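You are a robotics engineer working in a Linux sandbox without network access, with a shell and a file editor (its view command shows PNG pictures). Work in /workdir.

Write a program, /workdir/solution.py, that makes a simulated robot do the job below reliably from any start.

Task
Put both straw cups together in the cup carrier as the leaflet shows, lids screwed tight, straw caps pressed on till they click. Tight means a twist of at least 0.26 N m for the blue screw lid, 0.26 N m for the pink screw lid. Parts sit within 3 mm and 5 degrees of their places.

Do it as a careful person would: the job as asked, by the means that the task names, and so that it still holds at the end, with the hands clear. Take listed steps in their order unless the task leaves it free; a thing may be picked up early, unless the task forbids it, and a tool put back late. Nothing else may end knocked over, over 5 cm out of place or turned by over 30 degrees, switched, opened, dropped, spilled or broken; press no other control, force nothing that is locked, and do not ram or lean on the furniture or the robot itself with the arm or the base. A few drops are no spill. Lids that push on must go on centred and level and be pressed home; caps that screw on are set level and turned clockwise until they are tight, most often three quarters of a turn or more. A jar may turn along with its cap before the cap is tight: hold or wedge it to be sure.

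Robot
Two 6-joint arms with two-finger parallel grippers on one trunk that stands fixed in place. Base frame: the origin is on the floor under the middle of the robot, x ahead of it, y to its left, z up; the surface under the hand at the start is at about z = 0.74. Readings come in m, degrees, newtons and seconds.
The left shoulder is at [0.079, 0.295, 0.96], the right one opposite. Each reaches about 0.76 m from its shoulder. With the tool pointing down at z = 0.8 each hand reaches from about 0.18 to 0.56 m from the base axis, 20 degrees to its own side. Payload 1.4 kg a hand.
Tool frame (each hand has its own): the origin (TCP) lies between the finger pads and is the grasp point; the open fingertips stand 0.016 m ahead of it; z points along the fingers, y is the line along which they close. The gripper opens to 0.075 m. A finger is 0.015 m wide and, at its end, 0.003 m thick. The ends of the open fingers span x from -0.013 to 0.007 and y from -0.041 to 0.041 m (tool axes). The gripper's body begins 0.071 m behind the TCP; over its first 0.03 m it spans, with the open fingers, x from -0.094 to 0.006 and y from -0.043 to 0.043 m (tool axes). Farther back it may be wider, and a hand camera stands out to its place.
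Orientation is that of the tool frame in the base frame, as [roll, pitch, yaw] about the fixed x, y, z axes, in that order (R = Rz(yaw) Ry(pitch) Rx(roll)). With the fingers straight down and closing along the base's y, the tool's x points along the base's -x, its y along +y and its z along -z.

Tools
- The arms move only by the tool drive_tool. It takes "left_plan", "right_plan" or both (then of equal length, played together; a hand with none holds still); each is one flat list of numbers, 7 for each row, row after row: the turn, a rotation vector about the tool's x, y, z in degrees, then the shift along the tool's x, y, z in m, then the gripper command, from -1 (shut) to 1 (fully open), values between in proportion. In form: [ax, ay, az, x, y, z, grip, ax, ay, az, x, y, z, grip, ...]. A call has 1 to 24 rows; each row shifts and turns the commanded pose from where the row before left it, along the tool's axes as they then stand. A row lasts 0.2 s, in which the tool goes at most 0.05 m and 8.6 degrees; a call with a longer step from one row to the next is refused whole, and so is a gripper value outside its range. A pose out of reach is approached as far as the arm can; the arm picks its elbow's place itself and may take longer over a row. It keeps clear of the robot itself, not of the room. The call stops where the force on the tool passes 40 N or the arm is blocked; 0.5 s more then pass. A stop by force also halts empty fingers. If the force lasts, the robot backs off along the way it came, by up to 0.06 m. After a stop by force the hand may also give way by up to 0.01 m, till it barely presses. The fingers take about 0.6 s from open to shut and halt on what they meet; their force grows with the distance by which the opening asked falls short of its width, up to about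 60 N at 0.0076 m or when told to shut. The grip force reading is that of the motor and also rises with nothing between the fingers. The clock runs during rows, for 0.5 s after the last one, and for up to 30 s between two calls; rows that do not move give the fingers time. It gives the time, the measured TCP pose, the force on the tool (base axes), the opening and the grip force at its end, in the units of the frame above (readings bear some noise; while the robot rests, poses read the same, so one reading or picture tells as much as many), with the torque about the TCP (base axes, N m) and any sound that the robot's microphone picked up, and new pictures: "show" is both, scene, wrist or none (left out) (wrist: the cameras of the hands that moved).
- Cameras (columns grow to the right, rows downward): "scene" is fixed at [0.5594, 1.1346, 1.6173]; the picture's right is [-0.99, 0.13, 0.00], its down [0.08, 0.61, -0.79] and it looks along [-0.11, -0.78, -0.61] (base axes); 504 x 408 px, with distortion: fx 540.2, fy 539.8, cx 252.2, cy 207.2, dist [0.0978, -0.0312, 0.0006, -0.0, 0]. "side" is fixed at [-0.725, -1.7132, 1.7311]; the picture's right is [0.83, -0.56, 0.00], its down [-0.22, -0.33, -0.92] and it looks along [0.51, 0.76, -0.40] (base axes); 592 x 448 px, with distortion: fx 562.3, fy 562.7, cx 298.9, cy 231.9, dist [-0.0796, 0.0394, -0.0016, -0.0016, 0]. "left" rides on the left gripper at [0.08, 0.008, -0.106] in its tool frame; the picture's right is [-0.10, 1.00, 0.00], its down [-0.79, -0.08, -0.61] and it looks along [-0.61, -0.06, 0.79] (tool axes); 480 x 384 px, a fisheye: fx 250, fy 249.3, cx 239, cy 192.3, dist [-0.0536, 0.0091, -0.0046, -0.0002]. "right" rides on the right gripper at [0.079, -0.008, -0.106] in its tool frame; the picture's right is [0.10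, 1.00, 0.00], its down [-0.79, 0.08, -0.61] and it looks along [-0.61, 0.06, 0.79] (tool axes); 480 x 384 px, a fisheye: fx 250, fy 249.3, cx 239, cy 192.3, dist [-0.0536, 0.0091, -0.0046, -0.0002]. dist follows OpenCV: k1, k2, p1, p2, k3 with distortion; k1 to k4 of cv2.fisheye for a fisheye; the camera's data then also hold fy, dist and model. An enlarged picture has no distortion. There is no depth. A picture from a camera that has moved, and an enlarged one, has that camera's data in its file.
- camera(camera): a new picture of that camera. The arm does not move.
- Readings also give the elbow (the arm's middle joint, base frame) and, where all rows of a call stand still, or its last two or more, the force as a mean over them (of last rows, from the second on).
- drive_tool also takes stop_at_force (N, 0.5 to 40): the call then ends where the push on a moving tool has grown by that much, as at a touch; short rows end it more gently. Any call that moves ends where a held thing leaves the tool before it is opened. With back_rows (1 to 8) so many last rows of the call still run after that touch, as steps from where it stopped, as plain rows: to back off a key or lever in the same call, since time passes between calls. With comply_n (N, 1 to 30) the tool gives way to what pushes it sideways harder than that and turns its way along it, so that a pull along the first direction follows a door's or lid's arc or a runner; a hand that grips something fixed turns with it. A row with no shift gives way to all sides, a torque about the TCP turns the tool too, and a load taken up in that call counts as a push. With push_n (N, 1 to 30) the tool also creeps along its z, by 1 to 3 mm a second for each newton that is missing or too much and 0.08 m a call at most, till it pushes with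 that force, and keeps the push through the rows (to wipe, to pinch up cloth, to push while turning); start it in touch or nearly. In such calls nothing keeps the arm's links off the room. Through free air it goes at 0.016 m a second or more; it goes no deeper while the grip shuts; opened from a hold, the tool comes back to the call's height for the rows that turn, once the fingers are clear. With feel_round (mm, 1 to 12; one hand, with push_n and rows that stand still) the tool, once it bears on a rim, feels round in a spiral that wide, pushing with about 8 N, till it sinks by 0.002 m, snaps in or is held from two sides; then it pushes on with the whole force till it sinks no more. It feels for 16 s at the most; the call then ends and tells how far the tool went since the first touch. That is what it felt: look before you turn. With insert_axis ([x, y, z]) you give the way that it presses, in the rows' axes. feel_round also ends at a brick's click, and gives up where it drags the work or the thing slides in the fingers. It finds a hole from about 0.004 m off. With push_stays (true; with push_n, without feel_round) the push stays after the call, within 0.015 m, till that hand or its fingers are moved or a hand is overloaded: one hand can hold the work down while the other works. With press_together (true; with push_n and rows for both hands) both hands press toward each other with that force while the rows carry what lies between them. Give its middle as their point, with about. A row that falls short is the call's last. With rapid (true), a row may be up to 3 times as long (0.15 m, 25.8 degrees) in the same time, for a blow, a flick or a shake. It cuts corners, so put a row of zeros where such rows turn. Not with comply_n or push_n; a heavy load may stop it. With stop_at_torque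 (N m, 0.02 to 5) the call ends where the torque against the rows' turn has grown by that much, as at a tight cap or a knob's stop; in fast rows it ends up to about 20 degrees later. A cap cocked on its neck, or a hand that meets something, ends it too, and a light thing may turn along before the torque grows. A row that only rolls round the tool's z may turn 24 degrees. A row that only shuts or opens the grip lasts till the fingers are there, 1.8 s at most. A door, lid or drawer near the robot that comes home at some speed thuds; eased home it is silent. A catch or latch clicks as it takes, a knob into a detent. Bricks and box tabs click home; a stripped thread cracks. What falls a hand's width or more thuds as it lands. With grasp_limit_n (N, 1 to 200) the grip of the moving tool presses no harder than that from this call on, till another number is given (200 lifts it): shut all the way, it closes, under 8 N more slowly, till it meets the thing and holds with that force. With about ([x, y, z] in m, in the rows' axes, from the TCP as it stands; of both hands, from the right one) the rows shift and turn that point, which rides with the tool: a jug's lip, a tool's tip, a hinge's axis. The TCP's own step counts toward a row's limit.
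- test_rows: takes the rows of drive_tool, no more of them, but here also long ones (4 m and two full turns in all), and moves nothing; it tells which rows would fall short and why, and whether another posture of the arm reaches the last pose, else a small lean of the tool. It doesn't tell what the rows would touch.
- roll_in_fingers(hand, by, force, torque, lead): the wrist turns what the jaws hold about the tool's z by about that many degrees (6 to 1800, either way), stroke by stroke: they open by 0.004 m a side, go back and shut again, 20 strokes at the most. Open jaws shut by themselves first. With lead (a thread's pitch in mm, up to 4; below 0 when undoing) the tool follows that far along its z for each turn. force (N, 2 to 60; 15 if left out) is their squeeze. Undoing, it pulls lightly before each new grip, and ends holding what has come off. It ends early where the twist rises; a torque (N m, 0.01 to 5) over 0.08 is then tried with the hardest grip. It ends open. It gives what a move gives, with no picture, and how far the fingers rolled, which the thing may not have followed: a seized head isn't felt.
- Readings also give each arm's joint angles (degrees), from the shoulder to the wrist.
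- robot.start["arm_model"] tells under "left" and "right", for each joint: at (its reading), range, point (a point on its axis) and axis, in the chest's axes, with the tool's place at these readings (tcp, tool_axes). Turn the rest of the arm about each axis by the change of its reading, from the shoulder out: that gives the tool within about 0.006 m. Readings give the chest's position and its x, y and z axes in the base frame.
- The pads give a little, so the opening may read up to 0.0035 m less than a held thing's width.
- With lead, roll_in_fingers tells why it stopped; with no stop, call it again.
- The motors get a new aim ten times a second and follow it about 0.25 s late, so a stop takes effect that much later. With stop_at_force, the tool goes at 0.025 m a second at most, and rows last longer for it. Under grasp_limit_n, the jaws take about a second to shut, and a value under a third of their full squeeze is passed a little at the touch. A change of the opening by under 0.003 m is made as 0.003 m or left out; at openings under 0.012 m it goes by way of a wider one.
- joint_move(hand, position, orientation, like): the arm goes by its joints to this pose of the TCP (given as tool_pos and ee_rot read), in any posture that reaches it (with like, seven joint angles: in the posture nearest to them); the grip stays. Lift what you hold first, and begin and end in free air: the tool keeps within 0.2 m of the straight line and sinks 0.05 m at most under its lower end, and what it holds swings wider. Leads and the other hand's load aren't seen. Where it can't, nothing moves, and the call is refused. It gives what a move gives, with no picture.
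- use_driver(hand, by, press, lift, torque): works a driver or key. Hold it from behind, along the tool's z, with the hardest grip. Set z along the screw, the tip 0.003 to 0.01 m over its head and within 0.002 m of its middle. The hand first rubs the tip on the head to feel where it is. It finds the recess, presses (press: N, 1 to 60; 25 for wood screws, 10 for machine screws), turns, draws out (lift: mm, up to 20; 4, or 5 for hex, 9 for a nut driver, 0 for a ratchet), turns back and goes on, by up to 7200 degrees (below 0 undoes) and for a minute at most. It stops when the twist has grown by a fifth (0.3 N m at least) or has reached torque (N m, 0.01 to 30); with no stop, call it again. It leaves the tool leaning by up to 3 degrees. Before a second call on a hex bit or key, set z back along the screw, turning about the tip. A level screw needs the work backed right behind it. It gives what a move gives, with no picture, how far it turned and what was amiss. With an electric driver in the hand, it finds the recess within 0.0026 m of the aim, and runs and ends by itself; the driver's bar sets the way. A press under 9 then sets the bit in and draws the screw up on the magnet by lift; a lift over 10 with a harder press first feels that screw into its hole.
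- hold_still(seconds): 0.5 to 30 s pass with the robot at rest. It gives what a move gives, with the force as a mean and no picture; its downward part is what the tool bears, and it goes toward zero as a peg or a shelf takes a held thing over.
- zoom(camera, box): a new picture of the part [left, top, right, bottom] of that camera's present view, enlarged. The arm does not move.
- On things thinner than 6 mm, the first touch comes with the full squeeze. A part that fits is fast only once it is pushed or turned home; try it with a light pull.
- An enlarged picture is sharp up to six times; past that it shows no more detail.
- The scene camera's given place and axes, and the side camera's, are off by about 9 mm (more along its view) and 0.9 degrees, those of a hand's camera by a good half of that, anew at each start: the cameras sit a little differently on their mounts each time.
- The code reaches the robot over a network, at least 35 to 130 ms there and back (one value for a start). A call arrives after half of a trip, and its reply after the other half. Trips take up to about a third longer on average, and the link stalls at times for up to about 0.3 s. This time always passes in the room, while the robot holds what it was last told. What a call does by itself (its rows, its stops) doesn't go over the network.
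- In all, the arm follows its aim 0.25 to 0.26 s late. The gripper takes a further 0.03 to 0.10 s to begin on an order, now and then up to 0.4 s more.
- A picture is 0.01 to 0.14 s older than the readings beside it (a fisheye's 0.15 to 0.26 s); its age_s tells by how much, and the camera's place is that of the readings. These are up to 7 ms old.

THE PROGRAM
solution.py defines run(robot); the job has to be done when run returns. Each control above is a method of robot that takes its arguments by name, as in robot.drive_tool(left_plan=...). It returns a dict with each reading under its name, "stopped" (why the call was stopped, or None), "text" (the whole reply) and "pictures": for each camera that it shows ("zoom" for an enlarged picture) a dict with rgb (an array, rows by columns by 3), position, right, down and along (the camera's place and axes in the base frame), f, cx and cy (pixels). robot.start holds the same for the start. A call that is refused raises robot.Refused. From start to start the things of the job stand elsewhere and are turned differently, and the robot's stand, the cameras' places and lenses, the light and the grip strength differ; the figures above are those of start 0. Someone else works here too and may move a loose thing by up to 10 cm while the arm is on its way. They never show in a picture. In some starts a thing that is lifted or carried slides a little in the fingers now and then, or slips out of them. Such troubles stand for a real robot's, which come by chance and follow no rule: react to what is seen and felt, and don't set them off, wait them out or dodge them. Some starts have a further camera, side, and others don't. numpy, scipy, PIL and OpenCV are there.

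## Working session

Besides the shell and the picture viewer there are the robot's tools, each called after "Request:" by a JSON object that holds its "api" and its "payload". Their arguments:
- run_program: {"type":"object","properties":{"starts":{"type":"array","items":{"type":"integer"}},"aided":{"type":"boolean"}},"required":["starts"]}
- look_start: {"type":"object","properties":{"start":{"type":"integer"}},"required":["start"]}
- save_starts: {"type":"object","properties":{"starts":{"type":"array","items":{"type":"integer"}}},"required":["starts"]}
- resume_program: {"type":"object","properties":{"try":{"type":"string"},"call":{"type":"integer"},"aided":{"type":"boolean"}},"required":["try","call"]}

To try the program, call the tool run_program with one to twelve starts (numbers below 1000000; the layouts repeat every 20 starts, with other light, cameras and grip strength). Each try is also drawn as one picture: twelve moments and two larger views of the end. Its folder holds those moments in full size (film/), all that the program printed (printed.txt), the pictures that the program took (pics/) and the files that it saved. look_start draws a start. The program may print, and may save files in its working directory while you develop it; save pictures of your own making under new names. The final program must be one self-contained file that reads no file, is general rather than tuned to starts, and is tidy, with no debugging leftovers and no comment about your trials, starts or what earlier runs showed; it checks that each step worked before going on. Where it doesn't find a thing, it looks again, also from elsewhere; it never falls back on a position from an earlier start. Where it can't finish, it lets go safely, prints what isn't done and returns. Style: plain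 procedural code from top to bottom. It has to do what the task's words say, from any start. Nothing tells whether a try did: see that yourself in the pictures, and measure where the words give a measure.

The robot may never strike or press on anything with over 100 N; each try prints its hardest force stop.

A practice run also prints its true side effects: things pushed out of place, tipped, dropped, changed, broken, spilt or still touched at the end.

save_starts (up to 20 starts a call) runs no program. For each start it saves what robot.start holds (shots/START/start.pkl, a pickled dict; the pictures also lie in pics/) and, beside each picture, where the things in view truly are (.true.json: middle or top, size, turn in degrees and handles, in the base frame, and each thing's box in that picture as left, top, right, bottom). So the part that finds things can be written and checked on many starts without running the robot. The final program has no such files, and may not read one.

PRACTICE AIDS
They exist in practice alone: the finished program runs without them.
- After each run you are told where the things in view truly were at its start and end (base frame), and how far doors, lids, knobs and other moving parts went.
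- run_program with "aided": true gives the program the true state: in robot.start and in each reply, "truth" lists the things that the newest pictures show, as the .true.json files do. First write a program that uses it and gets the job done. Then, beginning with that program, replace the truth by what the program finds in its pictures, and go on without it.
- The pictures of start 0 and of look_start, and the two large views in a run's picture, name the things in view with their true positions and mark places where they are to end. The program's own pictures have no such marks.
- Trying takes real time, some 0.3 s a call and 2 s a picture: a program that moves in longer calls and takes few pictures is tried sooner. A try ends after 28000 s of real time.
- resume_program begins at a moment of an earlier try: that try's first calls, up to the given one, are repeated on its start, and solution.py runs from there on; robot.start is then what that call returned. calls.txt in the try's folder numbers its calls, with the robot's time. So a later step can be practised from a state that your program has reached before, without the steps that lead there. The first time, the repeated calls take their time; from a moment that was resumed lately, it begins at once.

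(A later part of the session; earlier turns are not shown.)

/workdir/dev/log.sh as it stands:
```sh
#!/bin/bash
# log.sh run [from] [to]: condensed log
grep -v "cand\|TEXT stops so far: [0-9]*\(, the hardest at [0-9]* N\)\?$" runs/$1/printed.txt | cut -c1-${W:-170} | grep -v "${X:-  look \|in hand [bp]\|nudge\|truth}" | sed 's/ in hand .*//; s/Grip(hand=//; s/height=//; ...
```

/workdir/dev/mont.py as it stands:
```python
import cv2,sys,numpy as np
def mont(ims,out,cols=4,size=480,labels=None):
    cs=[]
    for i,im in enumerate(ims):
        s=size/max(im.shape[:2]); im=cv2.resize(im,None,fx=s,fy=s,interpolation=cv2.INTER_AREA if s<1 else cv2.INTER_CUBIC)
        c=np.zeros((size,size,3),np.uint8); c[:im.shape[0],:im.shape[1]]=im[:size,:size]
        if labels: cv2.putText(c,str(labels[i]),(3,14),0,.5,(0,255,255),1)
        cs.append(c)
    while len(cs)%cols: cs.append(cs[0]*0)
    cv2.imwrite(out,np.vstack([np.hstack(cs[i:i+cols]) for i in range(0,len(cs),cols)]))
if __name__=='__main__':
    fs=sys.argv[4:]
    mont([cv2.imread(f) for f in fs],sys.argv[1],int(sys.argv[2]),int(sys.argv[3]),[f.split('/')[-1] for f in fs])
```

```bash
cd /workdir && cat dev/t27.py dev/load.py
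```

```text
exec(open('/workdir/dev/load.py').read())
class Fake:
    pass
def load_survey(s):
    d=pickle.load(open(glob.glob(f'/workdir/runs/01[567]_start{s}/survey.pkl')[0],'rb'))
    errors.clear(); things.clear(); arms.update(d['arms'])
    global move_freely,take_view,view_of
    it=iter(d['views']); move_freely=lambda *a,**k:None; take_view=view_of=lambda *a:next(it)
    r=Fake(); r.start=d['start']; survey(r)
    return d['views'],from_truth(sorted(d['truth'],key=lambda t:-t['centre'][1]))
def report(T):
    if things['blue basket']['pose'][0][1]<things['pink basket']['pose'][0][1]: things['blue basket'],things['pink basket']=things['pink basket'],things['blue basket']
    ks=[k for k in known() if k in T and k!='leaflet']; A=np.array([middle(things[k])[:2] for k in ks]); B=np.array([middle(T[k])[:2] for k in ks])
    w=np.ones(len(A))
    for _ in range(4):
        a,b=np.average(A,0,w),np.average(B,0,w); H=((A-a)*w[:,None]).T@(B-b); th=np.arctan2(H[0,1]-H[1,0],H[0,0]+H[1,1]); R=about('z',np.degrees(th))[:2,:2]
        e=np.linalg.norm((A-a)@R.T+b-B,axis=1)*1000; w=1/(1+(e/3)**2)
    out=f"off {1000*(b-a)} {np.degrees(th):.1f} med {np.median(e):.1f} "+' '.join(f'{k}:{x:.0f}' for k,x in zip(ks,e) if x>2.5)
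    out+=' caps '+' '.join(f"{angle(things[k]['pose'][1][:,2],T[k]['pose'][1][:,2]):.0f}" for k in ks if 'cap' in k)
    return out+(f" MISSING {[k for k in WANTED if lost(k)]}" if len(known())<len(WANTED) else '')
if __name__=='__main__':
  for s in [int(a) for a in sys.argv[1:] if a.isdigit()]:
    t0=time.process_time(); views,T=load_survey(s)
    print(s,f'{time.process_time()-t0:.1f}s',report(T),flush=True)
import sys,glob,pickle,json,time
sys.path.insert(0,'/workdir/dev')
for _f in sorted(glob.glob('/workdir/src/*.py')): exec(compile(open(_f).read(),_f,'exec'))
from mont import mont
exec(open('/workdir/dev/common.py').read())
V='-v' in sys.argv
def trace(*a):
    if V: print(*a)
def truth_of(start):
    seen={}
    for f in glob.glob(f'/workdir/shots/{start%20}/pics/*.true.json'):
        for t in json.load(open(f))['things']: seen[(t['name'],tuple(t['centre']))]=t
    return from_truth([seen[k] for k in sorted(seen)])
def set_state(s):
    things.clear(); things.update(s['things']); arms.update(s['arms']); errors.clear(); learn(s['fixes'])
    for t in things.values(): t.setdefault('home',False); t.setdefault('turned',0)

import types
_m=types.ModuleType('gripmod'); _m.Grip=Grip; Grip.__module__='gripmod'; sys.modules['gripmod']=_m
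np.set_printoptions(precision=2,suppress=True,linewidth=190,legacy='1.25')
```

```bash
cd /workdir && export OMP_NUM_THREADS=1 OPENBLAS_NUM_THREADS=1; sed -i "s/^    global move_freely,take_view,view_of/    for v in d['views']: v.setdefault('other',np.zeros((0,4))); v.pop('pictures',None)\n    global move_freely,take_view,view_of/" dev/t27.py; (python3 dev/t27.py 20 21 22 23 24 25 26 27 28 29 > /tmp/a.txt 2>&1) & (python3 dev/t27.py 30 31 32 33 34 35 36 37 38 39 > /tmp/b.txt 2>&1); wait; cat /tmp/a.txt /tmp/b.txt | cut -c1-200
```

```text
Traceback (most recent call last):
  File "/workdir/dev/t27.py", line 24, in <module>
    t0=time.process_time(); views,T=load_survey(s)
                                    ~~~~~~~~~~~^^^
  File "/workdir/dev/t27.py", line 10, in load_survey
    r=Fake(); r.start=d['start']; survey(r)
                                  ~~~~~~^^^
  File "/workdir/src/e_find.py", line 195, in survey
    views += [take_view(robot, hand) for hand in HANDS]
              ~~~~~~~~~^^^^^^^^^^^^^
  File "/workdir/dev/t27.py", line 9, in <lambda>
    it=iter(d['views']); move_freely=lambda *a,**k:None; take_view=view_of=lambda *a:next(it)
                                                                                     ~~~~^^^^
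StopIteration
30 19.8s off [5.22 0.67] -0.1 med 0.5  caps 1 0
31 20.0s off [-7.75  7.47] 0.4 med 0.5  caps 180 4
32 23.1s off [-1.12 -1.86] 0.6 med 0.5  caps 1 0
33 22.8s off [ 1.41 -3.13] -0.6 med 0.7 pink cap:3 caps 1 172
34 24.8s off [4.09 2.71] 0.8 med 0.5  caps 179 167
35 19.4s off [ 2.81 -3.01] -0.4 med 0.6 blue cap:4 caps 179 3
36 23.8s off [7.49 1.09] 0.3 med 0.4  caps 1 1
37 23.0s off [1.11 9.52] 0.8 med 0.6 blue cap:3 caps 179 1
38 24.3s off [-0.57  3.54] 0.6 med 0.5  caps 0 1
39 25.9s off [-9.8  7.3] 0.6 med 0.4  caps 1 3
```

Request:
{"api": "run_program", "payload": {"starts": [42,53], "aided": true}}

```text
start 42: the program ran to its end; ended at 769 s after 634 calls; force stops 0; side effects: none; picture: runs/021_start42/film.png
truly, at the start (base frame, m): cup carrier middle [0.424, -0.114, 0.748], turned -2.0 degrees; blue bumper middle [0.259, -0.053, 0.756], turned 142.0 degrees; blue cup middle [0.567, -0.008, 0.787], turned -79.0 degrees; fruit basket middle [0.404, 0.004, 0.779], turned -142.0 degrees; blue straw middle [0.612, -0.106, 0.81], turned 3.0 degrees; pink bumper middle [0.454, -0.239, 0.756], turned -73.0 degrees; pink cup middle [0.433, -0.333, 0.787], turned 56.0 degrees; fruit basket middle [0.666, -0.36, 0.779], turned -141.0 degrees; pink straw middle [0.615, -0.166, 0.81], turned 3.0 degrees; blue screw lid middle [0.412, 0.166, 0.755], turned -122.0 degrees; blue straw cap middle [0.601, 0.249, 0.749], turned -159.0 degrees; pink screw lid middle [0.575, -0.327, 0.755], turned -104.0 degrees; pink straw cap middle [0.524, -0.215, 0.749], turned -100.0 degrees
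truly, at the end (base frame, m): cup carrier middle [0.424, -0.113, 0.748], turned -2.0 degrees; blue bumper middle [0.374, -0.108, 0.761], turned 68.0 degrees; blue cup middle [0.374, -0.108, 0.796], turned 155.0 degrees; fruit basket middle [0.374, -0.108, 0.812], turned 73.0 degrees; blue straw middle [0.375, -0.108, 0.842], turned -15.0 degrees; pink bumper middle [0.477, -0.111, 0.761], turned -98.0 degrees; pink cup middle [0.477, -0.111, 0.796], turned -39.0 degrees; fruit basket middle [0.477, -0.112, 0.812], turned 131.0 degrees; pink straw middle [0.478, -0.111, 0.842], turned 19.0 degrees; blue screw lid middle [0.374, -0.108, 0.846], turned -30.0 degrees; blue straw cap middle [0.374, -0.108, 0.903], turned 78.0 degrees; pink screw lid middle [0.477, -0.111, 0.846], turned 64.0 degrees; pink straw cap middle [0.475, -0.111, 0.903], turned -96.0 degrees
k cap [0.44 1.3  7.04] 0.3 in hand [-10.36   0.48  12.69]
        truth pink straw cap [0.479, -0.111] z0.915 yaw -92 t1 | pink straw [0.477, -0.111] z0.777 yaw 21 t1
[607 736s]    nudge [0.44 1.3  7.04] [-0.17  0.    0.27  0.    0.    0.  ]
[608 738s]    nudge [ 0.92 -0.59  6.75] [0.   0.   0.24 0.   0.   0.  ]
[609 739s]    nudge [-0.5  -0.58  6.13] [ 0.   0.   0.  -0.3  0.   0. ]
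[612 740s]   look r innov [ 0.1 -0.   0.1 -0.6  1.2  0. ] carrier:19/0.9 stand:34/1.0 pcap:25/0.6 bbumper:29/0.3 pbumper:15/0.5 blid:74/0.9 plid:58/0.7 pstraw:50/0.9 bcap:24/1.0 
[612 740s] align pink cap [-0.43  0.19  6.15] 0.2 in hand [-10.37   0.48  12.69]
        truth pink straw cap [0.478, -0.111] z0.913 yaw -92 t1 | pink straw [0.477, -0.111] z0.777 yaw 21 t1
[615 742s]   look r innov [ 0.1  0.  -0.   0.3  0.2  0.3] carrier:15/1.0 stand:41/1.0 pcap:20/0.8 bbumper:27/0.3 pbumper:12/0.0 blid:75/0.9 plid:52/0.8 pstraw:21/0.7 bcap:27/1.0 
[615 742s] entering pink cap [-2.1  -0.98 -6.7 ] [-0.8  0.2  1.1]
        truth pink straw cap [0.476, -0.111] z0.9 yaw -92 t3 | pink straw [0.477, -0.111] z0.777 yaw 20 t2
[616 744s] down pink cap [-2.26  0.8   0.14] [-3.4  1.1  3.1]
[620 747s]   look r innov [-0.3  0.3 -0.   1.6 -0.1 -1.2] stand:11/1.0 pbumper:17/0.5 blid:69/0.8 plid:89/0.8 pstraw:17/0.9 bcap:23/1.0 pcap:55/0.8 
[620 747s] STATE pink cap False
        truth pink straw cap [0.474, -0.111] z0.892 yaw -93 t3
[620 747s] settled? pink cap [-2.52  0.56 -1.63] 3.1
[620 747s] click Grip(hand='right', height=0.013, tilt=15, skew=0) (0.023561893110987914, 30)
[623 753s]   look r innov [ 0.1  0.1 -0.2  0.7 -0.5  0.1] carrier:146/0.9 stand:168/0.8 bbumper:18/0.2 pbumper:87/0.4 pcup:66/1.0 blid:55/0.9 plid:170/0.9 pstraw:13/0.6 bcap:13/1.0 pcap:61/1.0 
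[625 755s]   look r innov [ 0.1  0.   0.2 -0.   0.5  0.8] carrier:125/1.0 stand:81/0.9 bbumper:21/0.4 pbumper:58/0.4 blid:53/0.9 plid:77/0.9 bcap:19/1.0 pcap:26/0.9 
[627 759s]    press 12 [-3.8 -1.5  7.8]
[628 761s]    TEXT heard: snap
[628 761s]    press 20 [ 0.3 -0.4 17.1]
[633 765s]   look r innov [ 0.1 -0.2 -0.   0.4 -0.5  0.5] carrier:121/1.0 stand:133/0.8 bbumper:18/0.3 pbumper:57/0.4 blid:54/0.9 plid:124/0.9 pstraw:15/0.9 bcap:13/0.9 pcap:61/0.7 
[633 765s] STATE pink cap False
        truth pink straw cap [0.475, -0.111] z0.891 yaw -96 t3
[633 765s] settled? pink cap [-0.46  0.37 -0.02] 0.0
[633 765s] STATE pink cap True
        truth pink straw cap [0.475, -0.111] z0.891 yaw -96 t3
Both cups are together.
[634 769s] real 3235

start 53: the program crashed; ended at 1100 s after 1022 calls; force stops 0; side effects: sc blue tip is still touched; picture: runs/021_start53/film.png
truly, at the start (base frame, m): cup carrier middle [0.448, -0.098, 0.748], turned -41.0 degrees; blue bumper middle [0.582, 0.268, 0.756], turned -3.0 degrees; blue cup middle [0.686, 0.111, 0.787], turned 25.0 degrees; fruit basket middle [0.316, 0.049, 0.779], turned -77.0 degrees; blue straw middle [0.652, 0.017, 0.81], turned -25.0 degrees; pink bumper middle [0.421, -0.267, 0.756], turned 88.0 degrees; pink cup middle [0.513, -0.35, 0.787], turned -69.0 degrees; fruit basket middle [0.611, -0.309, 0.779], turned -38.0 degrees; pink straw middle [0.627, -0.037, 0.81], turned -25.0 degrees; blue screw lid middle [0.395, 0.225, 0.755], turned -172.0 degrees; blue straw cap middle [0.533, 0.039, 0.749], turned -148.0 degrees; pink screw lid middle [0.538, -0.536, 0.755], turned -172.0 degrees; pink straw cap middle [0.548, -0.421, 0.749], turned 47.0 degrees
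truly, at the end (base frame, m): cup carrier middle [0.447, -0.1, 0.748], turned -43.0 degrees; blue bumper middle [0.411, -0.062, 0.761], turned -53.0 degrees; blue cup middle [0.411, -0.062, 0.796], turned -158.0 degrees; fruit basket middle [0.486, -0.132, 0.812], turned 112.0 degrees; blue straw middle [0.412, -0.06, 0.842], turned -47.0 degrees; pink bumper middle [0.487, -0.131, 0.761], turned 43.0 degrees; pink cup middle [0.487, -0.131, 0.796], turned 180.0 degrees; fruit basket middle [0.411, -0.061, 0.812], turned -139.0 degrees; pink straw middle [0.486, -0.131, 0.842], turned -6.0 degrees; blue screw lid middle [0.411, -0.062, 0.846], turned -63.0 degrees; blue straw cap middle [0.412, -0.064, 0.928], turned 115.0 degrees; pink screw lid middle [0.487, -0.131, 0.846], turned 10.0 degrees; pink straw cap middle [0.548, -0.421, 0.749], turned 47.0 degrees; straw stand middle [0.639, -0.01, 0.76], turned -115.0 degrees; leaflet middle [0.834, -0.094, 0.873], turned -90.0 degrees
    0.   -0.21  0.    0.    0.53]
[1018 1098s]    nudge [-0.72 -0.31  4.32] [ 0.    0.   -0.18  0.    0.    0.14]
[1021 1098s]   look r innov [ 0.1  0.  -0.  -0.3 -0.  -0.2] carrier:232/1.0 stand:71/0.9 bcap:28/0.9 bbumper:58/0.5 pbumper:59/0.4 pcup:12/0.7 blid:119/0.8 plid:78/0.9 bstraw:65/0.4 pstraw:49/0.8 
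[1021 1098s] align blue cap [-1.44 -0.82  4.41] 0.4 in hand [ 1.75  0.26 17.29]
        truth blue straw cap [0.41, -0.065] z0.914 yaw 115 t5 | blue straw [0.412, -0.06] z0.776 yaw -47 t9
[1021 1098s]    nudge [-1.44 -0.82  4.41] [ 0.    0.   -0.39  0.    0.    0.11]
[1022 1100s] real 5217
Traceback (most recent call last):
  File "solution.py", line 2143, in run
    try: f(robot)
         ~^^^^^^^
  File "solution.py", line 2091, in run
    if (BASE[name] == "carrier" or things[BASE[name]].get("home")) and assemble(robot, name):
                                                                       ~~~~~~~~^^^^^^^^^^^^^
  File "solution.py", line 2063, in assemble
    done, troubles = advance(robot, name, troubles >= 3), 0
                     ~~~~~~~^^^^^^^^^^^^^^^^^^^^^^^^^^^^
  File "solution.py", line 2044, in advance
    insert(robot, name)
    ~~~~~~^^^^^^^^^^^^^
  File "solution.py", line 1860, in insert
    align(robot, name, like, (across * np.cross(UP, jaws) + along * jaws) / 1000)
    ~~~~~^^^^^^^^^^^^^^^^^^^^^^^^^^^^^^^^^^^^^^^^^^^^^^^^^^^^^^^^^^^^^^^^^^^^^^^^
  File "solution.py", line 1789, in align
    aim = watch_mouth(robot, name) + bias
          ~~~~~~~~~~~^^^^^^^^^^^^^
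  File "solution.py", line 1778, in watch_mouth
    seen = check_hold(robot, name, close_up(name, point_on(seat_of(name), rim)))
  File "solution.py", line 1678, in check_hold
    seen = look(robot, hand, *spots) if holding(hand, kind) else []
           ~~~~^^^^^^^^^^^^^^^^^^^^^
  File "solution.py", line 1136, in look
    view = take_view(robot, hand, spots)
  File "solution.py", line 1004, in take_view
    pictures = [robot.camera(camera=hand)["pictures"][hand]]
                ~~~~~~~~~~~~^^^^^^^^^^^^^
  File "solution.py", line 2125, in call
    if DEV['t']>DEV['limit'] or DEV['troubles']>DEV['most']: raise RuntimeError('dev limit')
                                                             ^^^^^^^^^^^^^^^^^^^^^^^^^^^^^^^
RuntimeError: dev limit
```

View /workdir/runs/021_start42/film.png

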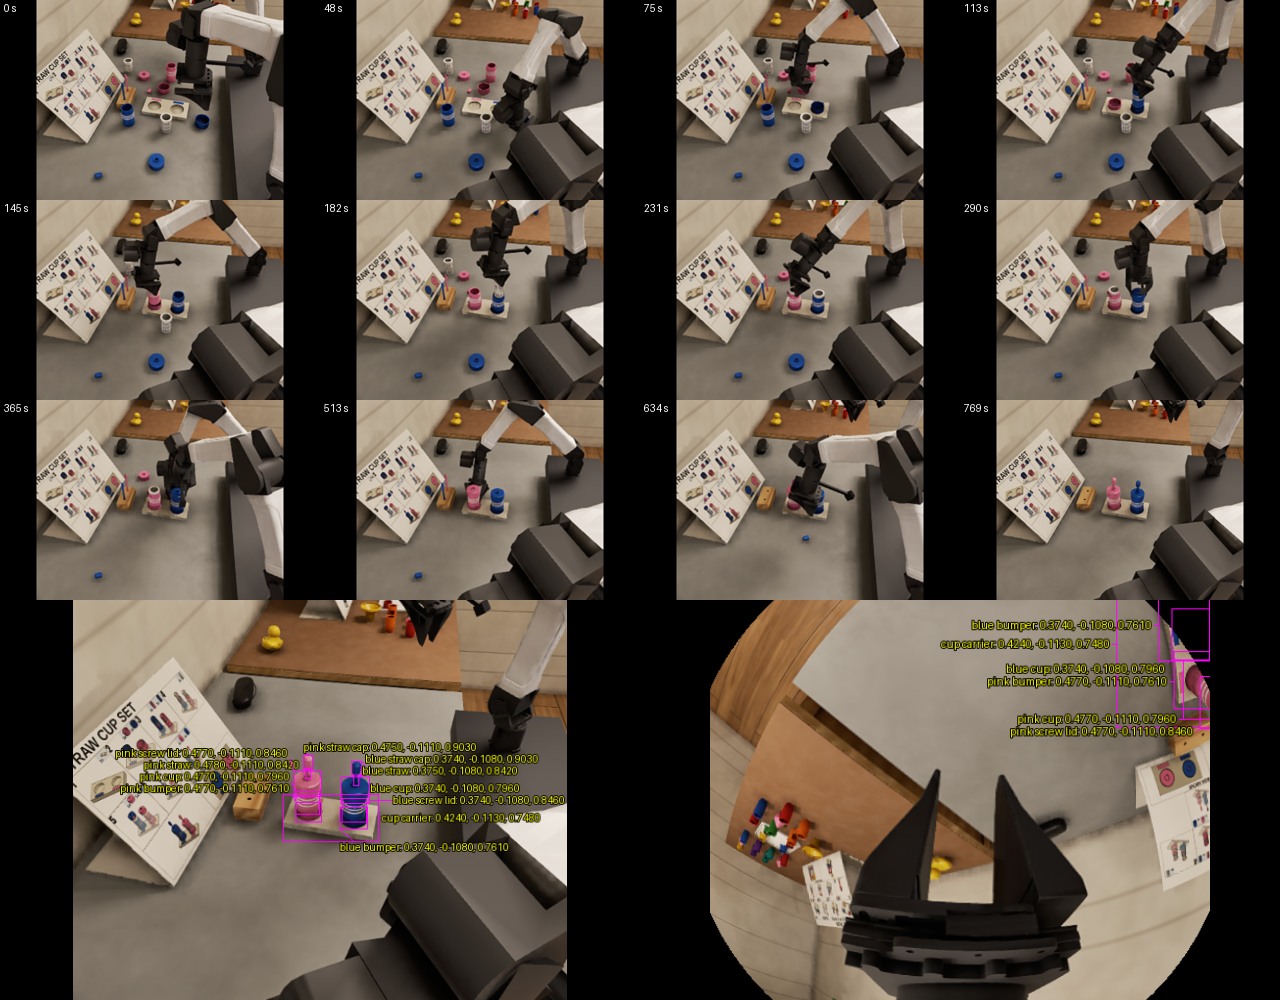

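```bash
cd /workdir; X="  look \|in hand [bp]\|nudge\|truth\|wring\|turned" W=150 dev/log.sh 021_start42 | head -230
```

```text
[15 14s] STATE surveyed
[15 14s] plan blue bumper 0.1 'right', 0.025, tilt=-10) 60 None
[30 56s] align blue bumper [-5.07 -4.37 14.99] 0.6
[37 61s] align blue bumper [ 0.11 -0.62  1.93] 0.2
[40 63s] entering blue bumper [-1.51 -1.81 -5.02] [-2.6 -2.4  2.2]
[41 65s] down blue bumper [ 1.43 -0.15  2.58] [ 5.3  2.3 -0.7]
[45 68s] STATE blue bumper False
[45 68s] settled? blue bumper [-0.57 -0.46 -1.32] 0.5
[45 68s] STATE blue bumper True
[45 68s] plan pink bumper 0.1 'right', 0.025, tilt=10) 30 None
[58 83s] align pink bumper [-7.33 -2.33 14.53] 1.0
[62 85s] align pink bumper [-0.77  0.75  5.43] 0.2
[65 87s]    missing {'blue lid': (25, 0.0)}
[65 87s] align pink bumper [-0.14  0.18  1.87] 0.2
[69 90s] entering pink bumper [-1.   -0.78 -4.87] [-0.4  0.4  1.6]
[70 92s] down pink bumper [-0.03 -0.57  0.57] [-0.3  0.1  2.2]
[74 95s] STATE pink bumper False
[74 95s] settled? pink bumper [-1.34 -0.8  -0.89] 1.1
[74 95s] STATE pink bumper True
[74 95s] plan blue cup 1.0 'right', 0.066, tilt=35) 30 None
[88 111s] align blue cup [-8.18 -4.01 16.38] 0.4
[93 115s] align blue cup [0.95 0.15 2.75] 0.2
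[97 118s] entering blue cup [ 0.41  0.4  -4.47] [ 0.  -0.8  1.2]
[100 120s] entering blue cup [  0.35   0.93 -14.16] [-0.8  0.   1.4]
[101 122s] down blue cup [0.37 0.11 0.53] [0.1 0.8 2. ]
[105 125s] STATE blue cup False
[105 125s] settled? blue cup [-0.31  0.03 -0.17] 0.1
[105 125s] STATE blue cup True
[105 125s] plan pink cup 0.0 'right', 0.066, tilt=10) 0 None
[119 142s] align pink cup [-6.73  2.24 12.7 ] 0.3
[124 146s] align pink cup [ 0.69 -1.92  5.2 ] 0.2
[128 148s] align pink cup [-0.04 -0.48  4.31] 0.2
[131 150s] entering pink cup [ 0.18  1.14 -5.46] [-0.2  0.1  1.6]
[134 152s] entering pink cup [  0.08   0.37 -16.37] [ 6.2  2.6 -0.9]
[135 154s] down pink cup [0.73 0.4  0.42] [1.  0.5 1.3]
[139 157s] STATE pink cup False
[139 157s] settled? pink cup [ 0.78  0.2  -1.14] 0.4
[139 157s] STATE pink cup True
[139 157s] plan blue basket 0.0 'right', 0.075, tilt=10) 45 None
[152 172s] align blue basket [-2.71 -4.11 17.19] 0.4
[158 178s] align blue basket [ 0.03 -1.26  2.6 ] 0.5
[162 180s] align blue basket [-0.46  0.42  3.09] 0.5
[166 183s] entering blue basket [-1.7  -0.94 -7.6 ] [0.9 0.2 0.5]
[169 185s] entering blue basket [ -0.72   0.26 -14.16] [4.4 2.8 0.4]
[170 188s] down blue basket [0.68 0.12 2.62] [1.  0.8 4.2]
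[174 191s] STATE blue basket False
[174 191s] settled? blue basket [-0.55  0.25 -0.28] 0.3
[174 191s] STATE blue basket True
[174 191s] plan pink basket 1.5 'right', 0.075, tilt=40) 0 None
[187 208s] align pink basket [-5.23  2.85 14.65] 0.9
[194 214s] align pink basket [-0.38  1.    0.54] 0.6
[200 219s] align pink basket [-2.01 -0.13  9.83] 0.8
[204 222s] align pink basket [ 0.33 -0.66  3.66] 0.3
[207 224s] entering pink basket [ 0.32 -0.68 -5.81] [0.5 0.4 0.2]
[210 226s] entering pink basket [  0.1   0.4 -15.4] [3.4 1.8 0.5]
[211 228s] down pink basket [5.95 3.18 9.24] [-0.7 -0.1  4.8]
[212 230s] down pink basket [6.13 2.69 8.84] [-3.1 -1.5  5.9]
[216 233s] STATE pink basket False
[216 233s] settled? pink basket [ 1.75  0.53 -0.76] 0.5
[216 233s] STATE pink basket True
[216 233s] plan blue lid 3.2 'left', 0.012, tilt=20) -15 None
[230 253s] align blue lid [-3.05  4.28 15.78] 1.0
[234 256s] align blue lid [-0.14  0.06  4.67] 0.2
[237 258s] entering blue lid [ 0.03 -0.61 -3.55] [-2.2  2.8  0. ]
[238 260s] down blue lid [-0.11 -0.74  4.55] [ 2.7 -2.8  7.2]
[242 263s] STATE blue lid False
[242 263s] settled? blue lid [ 0.21 -0.71  5.02] 0.3
[242 263s] screw 'right', 0.012, tilt=10) 500 280
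[254 290s] stroke 220 [ 0.36 -0.11  0.83]
[263 311s] stroke 440 [ 0.36 -0.11  0.83]
[271 330s] stroke 580 [ 0.36 -0.11  0.83]
[275 333s] STATE blue lid False
[275 333s] settled? blue lid [ 0.13 -0.08  0.69] 0.0
[275 333s] tightening (0.018747236140246246, 0.02, 'right', -0.031, tilt=-60), 280, Grip(hand='left', height=0.012, tilt=35, 
[294 362s] stroke 5.5 0.53
[301 374s] STATE blue lid False
[301 374s] settled? blue lid [-0.07 -0.    0.89] 0.0
[301 374s] STATE blue lid True
[301 374s] plan pink lid 2.8 'right', 0.012, tilt=15) 0 None
[314 392s] align pink lid [-4.93  5.44 18.57] 0.3
[321 398s] align pink lid [ 1.03 -1.07  0.69] 0.3
[327 403s] align pink lid [-0.36  0.64  8.04] 0.1
[331 406s] align pink lid [-0.26  0.78  1.5 ] 0.1
[336 409s] align pink lid [-0.19 -0.03  1.58] 0.2
[339 411s] entering pink lid [-0.04  0.19 -5.02] [-4.9 -2.9 -0.6]
[340 413s] down pink lid [ 0.14 -0.83  4.41] [2.4 0.5 6.7]
[344 416s] STATE pink lid False
[344 416s] settled? pink lid [ 0.31 -0.04  5.08] 0.2
[344 416s] screw 'right', 0.012, tilt=10) 490 280
[355 436s] stroke 210 [ 0.47 -0.11  0.83]
[363 456s] stroke 420 [ 0.47 -0.11  0.83]
[370 474s] stroke 580 [ 0.47 -0.11  0.83]
[374 478s] STATE pink lid False
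[374 478s] settled? pink lid [-0.02 -0.18 -0.04] 0.0
[374 478s] tightening (0.01824863571879475, 0.02, 'right', -0.039, tilt=-45), 270, Grip(hand='left', height=0.012, tilt=55, s
[392 504s] stroke 5.5 0.57
[399 516s] STATE pink lid False
[399 516s] settled? pink lid [ 0.02 -0.01  0.74] 0.0
[399 516s] STATE pink lid True
[399 516s] plan blue straw 1.5 'right', 0.1262, tilt=40) 30 None
[417 538s] align blue straw [-3.58 -2.01 18.05] 0.8
[422 542s] align blue straw [ 0.07 -0.24  2.74] 0.5
[426 544s] entering blue straw [ 0.38  0.74 -6.9 ] [-2.3 -2.2 -1.4]
[430 546s] entering blue straw [  1.19   0.68 -14.67] [2.8 0.8 1.3]
[431 550s] down blue straw [0.82 2.2  0.05] [ 0.  -0.1  3.7]
[435 553s] STATE blue straw False
[435 553s] settled? blue straw [-1.45 -0.36  0.78] 2.1
[435 553s] STATE blue straw True
[435 553s] plan pink straw 1.1 'right', 0.1262, tilt=35) 15 None
[452 570s] align pink straw [-6.27  0.91 16.22] 0.2
[459 576s] align pink straw [ 0.78 -0.1  -1.23] 0.4
[465 581s] align pink straw [-1.    0.36  7.76] 0.1
[470 584s] align pink straw [ 1.17 -0.11  8.91] 0.6
[476 589s] align pink straw [-0.9   1.17  1.24] 0.6
[484 595s] entering pink straw [ 1.84  0.63 -2.05] [-2.7 -0.9  2.1]
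[488 598s] entering pink straw [ -1.94  -0.98 -11.84] [ 2.  -0.3 -0.5]
[489 601s] down pink straw [-1.3   1.34  0.67] [2.2 0.2 3.4]
[493 604s] STATE pink straw False
[493 604s] settled? pink straw [-0.47  0.36 -0.17] 2.1
[493 604s] STATE pink straw True
[497 611s] plan blue cap 10.1 'left', 0.011, tilt=110) 0 [0.38 0.04 0.75]
[514 632s] STATE blue cap False
[517 634s] plan blue cap 3.2 'left', 0.011, tilt=65) 0 None
[532 654s] align blue cap [-15.13  26.15  11.66] 3.4
[539 661s] align blue cap [ 1.07 -0.83  3.17] 0.8
[544 665s] align blue cap [ 0.62 -0.16  1.95] 0.6
[549 668s] align blue cap [-0.16 -1.09  2.64] 0.9
[554 672s] align blue cap [ 0.02 -0.46  2.03] 0.9
[557 674s] entering blue cap [-0.29  0.47 -4.4 ] [-2.3  2.7  0. ]
[558 676s] down blue cap [ 0.15 -0.77  2.41] [ 0.  -0.9  2.1]
[562 679s] STATE blue cap False
[562 679s] settled? blue cap [-0.01 -2.43  0.31] 1.4
[562 679s] click 'right', 0.013, tilt=5) (0.02067803003699901, 30)
[571 695s]    press 12 [-1.4 -0.9  8.1]
[572 697s]    TEXT heard: snap
[572 697s]    press 20 [-0.4  0.3 16.8]
[577 701s] STATE blue cap False
[577 701s] settled? blue cap [-0.21  0.05 -0.02] 0.0
[577 701s] STATE blue cap True
[580 704s] plan pink cap 11.6 'right', 0.011, tilt=-75) -180 None
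[595 726s] align pink cap [ -0.63 -30.57  16.14] 0.9
[601 731s] align pink cap [ 0.25 -0.33  0.5 ] 0.8
[607 736s] align pink cap [0.44 1.3  7.04] 0.3
[612 740s] align pink cap [-0.43  0.19  6.15] 0.2
[615 742s] entering pink cap [-2.1  -0.98 -6.7 ] [-0.8  0.2  1.1]
[616 744s] down pink cap [-2.26  0.8   0.14] [-3.4  1.1  3.1]
[620 747s] STATE pink cap False
[620 747s] settled? pink cap [-2.52  0.56 -1.63] 3.1
[620 747s] click 'right', 0.013, tilt=15) (0.023561893110987914, 30)
[627 759s]    press 12 [-3.8 -1.5  7.8]
[628 761s]    TEXT heard: snap
[628 761s]    press 20 [ 0.3 -0.4 17.1]
[633 765s] STATE pink cap False
[633 765s] settled? pink cap [-0.46  0.37 -0.02] 0.0
[633 765s] STATE pink cap True
Both cups are together.
[634 769s] real 3235
```

```bash
cd /workdir && X="  look \|in hand [bp]\|nudge\|truth\|wring\|turned\|STATE .*False" W=130 dev/log.sh 021_start53 | head -220; cat dev/t32.py; python3 dev/t32.py 021_start42 021_start53 | tail -40
```

```text
[15 13s] STATE surveyed
[15 13s] plan blue bumper 0.2 'left', 0.025, tilt=20) 0 None
[29 54s] align blue bumper [-3.6   5.27 15.29] 1.1
[36 60s] align blue bumper [-0.73  1.18 -0.86] 0.6
[42 64s] align blue bumper [ 0.55 -1.    7.56] 0.8
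[46 67s] align blue bumper [ 0.32 -0.18  6.68] 0.7
[49 69s] entering blue bumper [-1.39  1.54 -6.69] [-3.5  4.7  0.6]
[50 71s] down blue bumper [0.02 1.18 2.19] [-5.   4.6  0.6]
[54 74s] settled? blue bumper [ 0.51 -1.44 -1.62] 1.6
[54 74s] STATE blue bumper True
[54 74s] plan pink bumper 0.0 'right', 0.025, tilt=10) 0 None
[69 94s] align pink bumper [-7.43 -0.45 12.6 ] 0.5
[73 97s] align pink bumper [-0.12  0.18  4.4 ] 0.1
[76 99s] entering pink bumper [-4.53 -0.87 -7.65] [-4.6 -2.   0.7]
[77 100s]    TEXT stopped in row 1 (right hand): the held thing left the tool; the commanded pose is now the measured one
pink bumper: stopped in row 1 (right hand): the held thing left the tool; the commanded pose is now the measured one
[82 105s] align pink bumper [-4.43 -1.97 14.93] 0.7
[88 110s] align pink bumper [1.16 0.51 2.16] 0.6
[93 113s] align pink bumper [ 0.6  -0.1   6.61] 0.8
[97 116s] entering pink bumper [-1.17 -0.2  -5.57] [-5.5 -1.6  1.2]
[98 118s] down pink bumper [ 0.09  1.3  -0.6 ] [ 6.   2.4 -0.2]
[102 121s] settled? pink bumper [-0.08 -0.53 -0.92] 1.9
[102 121s] STATE pink bumper True
[102 121s] plan blue cup 3.1 'left', 0.066, tilt=50) -15 None
[117 144s] align blue cup [-1.69  6.83 14.09] 0.6
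[121 147s] align blue cup [ 0.86 -0.95  5.86] 0.5
[126 150s] align blue cup [-1.12 -0.22  1.6 ] 0.2
[131 154s] align blue cup [-0.45  0.04  1.97] 0.1
[135 156s] entering blue cup [-0.03 -1.94 -3.27] [-2.3  2.8  2.2]
[138 158s] entering blue cup [ 1.31 -4.06 -6.43] [ 0.1 -0.9  2.5]
[141 160s] align blue cup [-4.27  2.09 15.26] 1.6
[147 165s] align blue cup [-0.36 -1.16  3.01] 0.7
[152 169s] align blue cup [0.55 0.57 2.78] 1.2
[156 171s] entering blue cup [ 0.88  0.82 -4.11] [-0.9  0.6  2.7]
[159 173s] entering blue cup [  1.97  -2.48 -10.8 ] [ 1.  -0.8  2.6]
[160 175s] down blue cup [ 1.24 -1.65  1.14] [0.  0.1 2.4]
[164 178s] settled? blue cup [ 0.1  -0.72 -1.41] 0.7
[164 178s] STATE blue cup True
[164 178s] plan pink cup 0.0 'right', 0.066, tilt=10) 0 None
[178 198s] align pink cup [-8.55  2.35 14.24] 0.1
[185 205s] align pink cup [ 1.71 -0.17  4.42] 0.5
[189 207s] align pink cup [0.31 0.   3.47] 0.8
[193 210s] entering pink cup [-0.47 -0.38 -4.07] [-1.9 -1.9  1.1]
[196 212s] entering pink cup [  0.59  -0.06 -18.27] [ 5.7  1.3 -0.6]
[197 214s] down pink cup [ 0.23 -0.05 -0.76] [4.4 0.2 1.3]
[201 217s] settled? pink cup [ 0.66 -0.14 -0.76] 0.3
[201 217s] STATE pink cup True
[201 217s] plan blue basket 0.7 'right', 0.075, tilt=30) 0 None
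[215 234s] align blue basket [-5.35  1.25 17.16] 0.2
[222 240s] align blue basket [-1.05  0.67  3.74] 0.3
[227 244s] align blue basket [-0.13  0.01  2.73] 0.3
[230 246s] entering blue basket [-0.14 -1.19 -7.24] [-1.9 -1.3  0.9]
[233 247s] entering blue basket [ -0.34  -1.27 -15.93] [3.3 3.  0.5]
[234 250s] down blue basket [3.08 3.16 3.88] [-1.2 -0.8  4.1]
[238 253s] settled? blue basket [ 0.5  -0.04 -0.2 ] 0.2
[238 253s] STATE blue basket True
[238 253s] plan pink basket 0.1 'right', 0.075, tilt=15) 60 None
[251 269s]    missing {'pink cap': (42, 0.26)}
[251 269s] align pink basket [-0.96  1.16 19.29] 0.2
[257 274s] align pink basket [-0.99  0.3   3.98] 0.1
[261 277s]    missing {'pink cap': (45, 0.24)}
[261 277s] align pink basket [-0.43  0.04  7.05] 0.3
[265 280s] entering pink basket [-0.18  0.05 -3.15] [-0.7  0.2  1.5]
[268 282s] entering pink basket [ -1.2   -0.52 -18.49] [6.8 3.  0.5]
[269 284s] down pink basket [0.17 1.02 2.86] [0.6 1.  4.8]
[273 287s] settled? pink basket [-0.11 -0.24  0.12] 0.1
[273 287s] STATE pink basket True
[273 287s] plan blue lid 2.7 'left', 0.012, tilt=20) -15 None
[288 309s] align blue lid [-2.1  -0.98 11.6 ] 0.5
[293 313s] align blue lid [-1.41 -0.74  7.18] 0.8
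[298 316s] align blue lid [-0.29 -0.41  5.4 ] 1.2
[302 319s] entering blue lid [-1.15  1.06 -5.46] [-3.9  2.5  0.3]
[303 321s] down blue lid [-1.08 -1.31  4.6 ] [0.5 0.3 2.3]
[307 324s] settled? blue lid [ 0.21 -0.66  4.91] 0.5
[307 324s] screw 'right', 0.012, tilt=10) 500 280
[319 351s] stroke 220 [ 0.41 -0.06  0.83]
[329 374s] stroke 440 [ 0.41 -0.06  0.83]
[337 393s] stroke 580 [ 0.41 -0.06  0.83]
[341 396s] settled? blue lid [0.1  0.04 0.14] 0.0
[341 396s] tightening (0.018548445424670792, 0.02, 'left', -0.039, tilt=-52), 60, Grip(hand='right', heig
[364 431s] stroke 5.5 0.57
[371 442s] settled? blue lid [-0.    0.07  0.58] 0.0
[371 442s] STATE blue lid True
[371 442s] plan pink lid 2.7 'right', 0.012, tilt=20) -30 None
[384 462s] align pink lid [-3.31  0.75 16.39] 0.2
[390 467s] align pink lid [ 0.26 -0.3   3.32] 0.3
[393 469s] entering pink lid [-1.28 -0.63 -6.22] [-2.2 -1.3  0.6]
[394 471s] down pink lid [0.61 0.27 4.62] [3.6 1.  5.1]
[398 474s] settled? pink lid [0.61 0.   4.89] 0.4
[398 474s] screw 'right', 0.012, tilt=10) 490 270
[409 495s] stroke 220 [ 0.49 -0.13  0.83]
[418 516s] stroke 440 [ 0.49 -0.13  0.83]
[425 534s] stroke 580 [ 0.49 -0.13  0.83]
[429 537s] settled? pink lid [ 0.07 -0.16  0.51] 0.0
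[429 537s] tightening (0.018632219448308594, 0.02, 'right', -0.039, tilt=-52), 280, Grip(hand='left', hei
[447 564s] stroke 5.5 0.59
[454 576s] settled? pink lid [ 0.   -0.06  0.21] 0.0
[454 576s] STATE pink lid True
[454 576s] plan blue straw 3.3 'left', 0.1262, tilt=55) -30 None
[469 598s] align blue straw [-2.58 -0.26 19.44] 0.6
[474 603s] align blue straw [-1.29 -1.45  0.91] 0.6
[479 608s] align blue straw [-1.5   0.32  7.47] 0.4
[483 611s] align blue straw [1.15 0.34 7.71] 0.6
[487 614s] align blue straw [ 0.08 -0.47  7.5 ] 0.9
[492 617s] entering blue straw [  0.39   0.05 -10.26] [-3.4  1.7 -1.8]
[496 619s] entering blue straw [ -0.05   0.7  -14.28] [ 2.2 -4.1  0.6]
[497 622s] down blue straw [-0.16 -0.51 -0.24] [ 0.3 -0.7  2.7]
[501 625s] settled? blue straw [-0.86  0.77  1.57] 2.2
[501 625s] STATE blue straw True
[501 625s] plan pink straw 3.2 'right', 0.1262, tilt=50) 0 None
[518 650s] align pink straw [-5.54 -0.38 17.83] 0.2
[525 656s] align pink straw [-1.03 -0.44  1.33] 0.6
[529 660s] align pink straw [-0.26 -0.01  5.43] 0.4
[533 661s] entering pink straw [ 0.22 -0.49 -7.19] [-1.1  0.7 -0.4]
[537 663s] entering pink straw [ -0.06   0.02 -14.  ] [3.9 2.  1.1]
[538 666s] down pink straw [ 0.19  1.23 -0.59] [ 0.4 -0.2  2.2]
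[542 669s] settled? pink straw [-1.67  0.04  0.48] 2.0
[542 669s] STATE pink straw True
[545 672s] plan blue cap 12.5 'left', 0.011, tilt=-70, skew=90) -180 [0.38 0.12 0.75]
[569 706s] plan blue cap 2.8 'left', 0.011, tilt=60) 0 None
[585 727s] align blue cap [-20.83  21.24  15.34] 3.0
[590 731s] align blue cap [0.6  0.33 3.7 ] 0.2
[594 734s] align blue cap [0.01 0.08 2.93] 0.7
[598 737s] entering blue cap [ 1.6  -1.46  0.41] [-2.4  3.4  1.9]
[601 738s] align blue cap [ 1.36 -0.92 17.56] 1.4
[605 742s] align blue cap [-0.36 -0.69  2.67] 0.3
[610 745s] align blue cap [1.01 1.05 1.3 ] 0.7
[615 749s] align blue cap [0.69 1.14 1.05] 0.8
[620 752s] align blue cap [-0.65 -0.2   1.04] 0.8
[625 756s] entering blue cap [ 1.1  -1.72  0.19] [-0.9  0.7  2.5]
[628 758s] align blue cap [ 1.74 -2.64 19.89] 1.2
[633 762s] align blue cap [-1.17 -0.45  1.3 ] 0.8
[636 764s] align blue cap [ 0.01 -0.64  1.66] 0.7
[641 767s] align blue cap [1.57 1.08 1.61] 0.4
[646 771s] align blue cap [-0.31 -0.5   1.2 ] 0.8
[650 774s] entering blue cap [ 0.71 -1.31  0.24] [-0.6  1.   2.6]
[653 776s] align blue cap [-0.2  -0.11 17.77] 0.8
[656 777s] align blue cap [0.45 0.78 3.87] 0.1
[660 780s] align blue cap [ 0.36 -0.06  2.74] 0.6
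[664 783s] entering blue cap [ 2.35 -2.04  0.42] [-2.9  2.8  2.5]
[667 785s] align blue cap [ 1.44 -2.78 17.38] 1.0
[673 790s] align blue cap [-1.02 -0.79  2.22] 0.8
[678 794s] align blue cap [-0.44  0.22  2.14] 1.2
[682 796s] entering blue cap [ 2.56 -2.64  0.04] [-1.6  0.2  2.5]
[685 798s] align blue cap [ 4.04 -2.67 17.84] 2.0
[689 801s] align blue cap [1.37 1.04 4.4 ] 0.5
[692 802s] align blue cap [0.55 0.57 4.13] 0.6
[697 806s] align blue cap [-0.68 -0.26  1.91] 0.6
[702 810s] align blue cap [0.6  1.04 1.76] 0.7
[709 816s] entering blue cap [ 0.56 -3.11 -0.53] [0.7 0.  2.9]
[712 818s] align blue cap [ 2.15 -4.4  20.75] 1.0
[718 823s] align blue cap [-1.84  0.57  1.73] 0.4
[723 827s] align blue cap [ 0.58 -0.85  5.25] 1.1
[728 830s] align blue cap [-0.09 -0.36  3.79] 1.1
[731 832s] entering blue cap [-2.38  2.14 -6.69] [-0.9 -0.9  1.2]
[732 834s] down blue cap [-0.59  0.49  0.63] [-1.7  1.1  3.2]
[736 837s]    missing {'blue cap': (78, 0.14)}
blue cap: it is not where it was
[750 852s] plan blue cap 4.9 'left', 0.011, tilt=85) 0 None
[765 873s] align blue cap [-33.64  19.24   9.13] 1.2
[772 880s] align blue cap [ 0.59 -1.08  3.36] 0.7
[777 883s] align blue cap [ 0.08 -0.23  1.65] 1.0
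[781 886s] entering blue cap [ 0.18 -0.62 -1.26] [-1.9  3.   2.7]
[784 888s] align blue cap [-3.87  1.8  20.8 ] 1.7
[789 892s] align blue cap [ 2.09 -3.01  2.24] 0.2
[793 896s] align blue cap [1.85 0.6  2.23] 0.7
[797 898s] align blue cap [-0.89 -0.57  2.1 ] 0.8
[802 902s] align blue cap [0.29 0.29 5.59] 1.2
[806 905s] entering blue cap [ 0.34  0.19 -1.62] [-1.8  1.9  1.8]
[807 907s] down blue cap [ 2.38 -0.89  7.16] [-0.3 -0.1  2.8]
[808 908s] down blue cap [ 1.49 -2.21  7.27] [-0.5 -0.3  3.1]
[811 909s] align blue cap [-0.47 -0.85 19.01] 2.6
[816 914s] align blue cap [ 0.84 -1.67  3.32] 0.7
[821 918s] align blue cap [1.13 0.48 3.83] 0.6
[825 920s] align blue cap [-0.02 -0.57  2.77] 0.5
[828 922s] entering blue cap [-1.23 -0.02 -5.64] [-2.2  2.5  0.9]
[829 924s] down blue cap [ 0.35 -0.66  5.26] [-1.  -0.6  3.7]
[830 925s] down blue cap [ 1.76 -1.01  5.18] [-2.2  2.4  3.6]
[834 928s] settled? blue cap [-0.28 -1.01  1.84] 3.0
[834 928s] click 'right', 0.013, tilt=10) (0.0015758682705641347, 30)
blue cap: it is not where it was
[843 944s] settled? blue cap [ 2.16 -3.42 -0.53] 7.3
[843 944s] plan blue cap 0.0 'right', 0.011, tilt=10) 30 None
[858 960s] align blue cap [-5.64 -1.74 13.34] 0.4
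[864 965s] align blue cap [0.23 0.28 3.96] 0.1
[868 968s] entering blue cap [ 0.31 -2.34 -9.58] [-1.6 -1.5 -0.9]
[869 970s] down blue cap [ 0.94 -0.59 -0.64] [4.7 3.3 1.3]
[873 973s] settled? blue cap [ 1.04 -3.26 -0.87] 5.6
[873 973s] plan blue cap 0.0 'right', 0.011, tilt=10) 30 None
[886 986s] align blue cap [-7.05 -2.68 16.47] 0.9
[893 992s] align blue cap [0.26 1.69 0.29] 0.4
[898 995s] align blue cap [ 0.08 -0.08  6.13] 0.3
[902 998s] entering blue cap [-3.06 -2.03 -2.59] [-1.9 -0.6  3.1]
[903 1000s] down blue cap [ 0.57  0.23 13.04] [2.4 1.2 4.7]
[904 1002s] down blue cap [ 1.31  0.64 12.06] [-1.3 -0.9  6.3]
[907 1003s] align blue cap [ 1.48  0.52 12.37] 0.4
[910 1005s] align blue cap [ 0.25 -0.05  4.78] 0.0
[913 1007s] entering blue cap [-1.93 -1.82 -4.92] [-0.3 -0.8  1.6]
[914 1009s] down blue cap [-0.04 -0.25 -0.18] [5.1 2.6 0.7]
[918 1012s] settled? blue cap [ 0.74 -3.45 -1.75] 5.5
[918 1012s] plan blue cap 0.0 'right', 0.011, tilt=10) 30 None
[933 1027s] align blue cap [-4.71  0.91 14.79] 7.2
[939 1032s] align blue cap [ 0.79 -1.78  2.73] 0.1
[944 1035s] align blue cap [ 0.86 -0.79  2.3 ] 0.2
[949 1039s] align blue cap [-0.84  1.75  6.04] 0.5
[954 1042s] align blue cap [0.4  0.31 6.64] 1.2
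[957 1044s] entering blue cap [ 1.   -0.95 -5.06] [-2.9 -2.  -0.8]
[958 1046s] down blue cap [ 1.19 -1.86  7.79] [3.7 3.1 3.4]
[959 1048s] down blue cap [-1.19 -0.72  1.73] [-3.4 -1.7  1.2]
[963 1051s] settled? blue cap [ 0.1  -6.13 -2.43] 7.3
[963 1051s] plan blue cap 0.0 'right', 0.011, tilt=10) 30 None
[975 1063s] align blue cap [-7.63 -2.72 13.71] 0.5
[979 1066s] align blue cap [-0.52  1.4   3.7 ] 0.4
[982 1067s] align blue cap [-0.01  0.51  1.29] 0.3
[986 1070s] entering blue cap [ 0.97 -0.05 -3.73] [-7.3 -5.6 -0.4]
[987 1072s] down blue cap [ 2.25  0.72 12.85] [6.1 3.5 4.2]
[988 1073s] down blue cap [ 2.23  1.01 11.79] [-0.4 -0.4  5.7]
[991 1075s] align blue cap [ 1.95  1.2  19.35] 0.3
[997 1080s] align blue cap [-0.31 -0.5   3.13] 0.4
[1001 1083s] entering blue cap [-0.51 -0.74 -4.22] [-3.9 -2.8  1.2]
exec(open('/workdir/dev/load.py').read())
run_=sys.argv[1]; a=int(sys.argv[2]); c=sys.argv[3]
for f in sorted(glob.glob(f'/workdir/runs/{run_}/view_*.pkl')):
    n=int(f[-7:-4])
    if n<a: continue
    s,v,tr=pickle.load(open(f,'rb'))
    T={t['name']:t for t in tr}
    l,cu,b=T.get(c+' screw lid'),T.get(c+' cup'),T.get(c+' bumper')
    if l and cu: print(n,'lid',l['centre'],l['foot_top_z'],l['yaw'],l['tilt'],'cup',cu['centre'],cu['yaw'],cu['tilt'],'rel',round((l['yaw']-cu['yaw'])%360,2),'bumper',b and b['yaw'])
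print(l)Traceback (most recent call last):
  File "/workdir/dev/t32.py", line 2, in <module>
    run_=sys.argv[1]; a=int(sys.argv[2]); c=sys.argv[3]
                        ~~~^^^^^^^^^^^^^
ValueError: invalid literal for int() with base 10: '021_start53'
```

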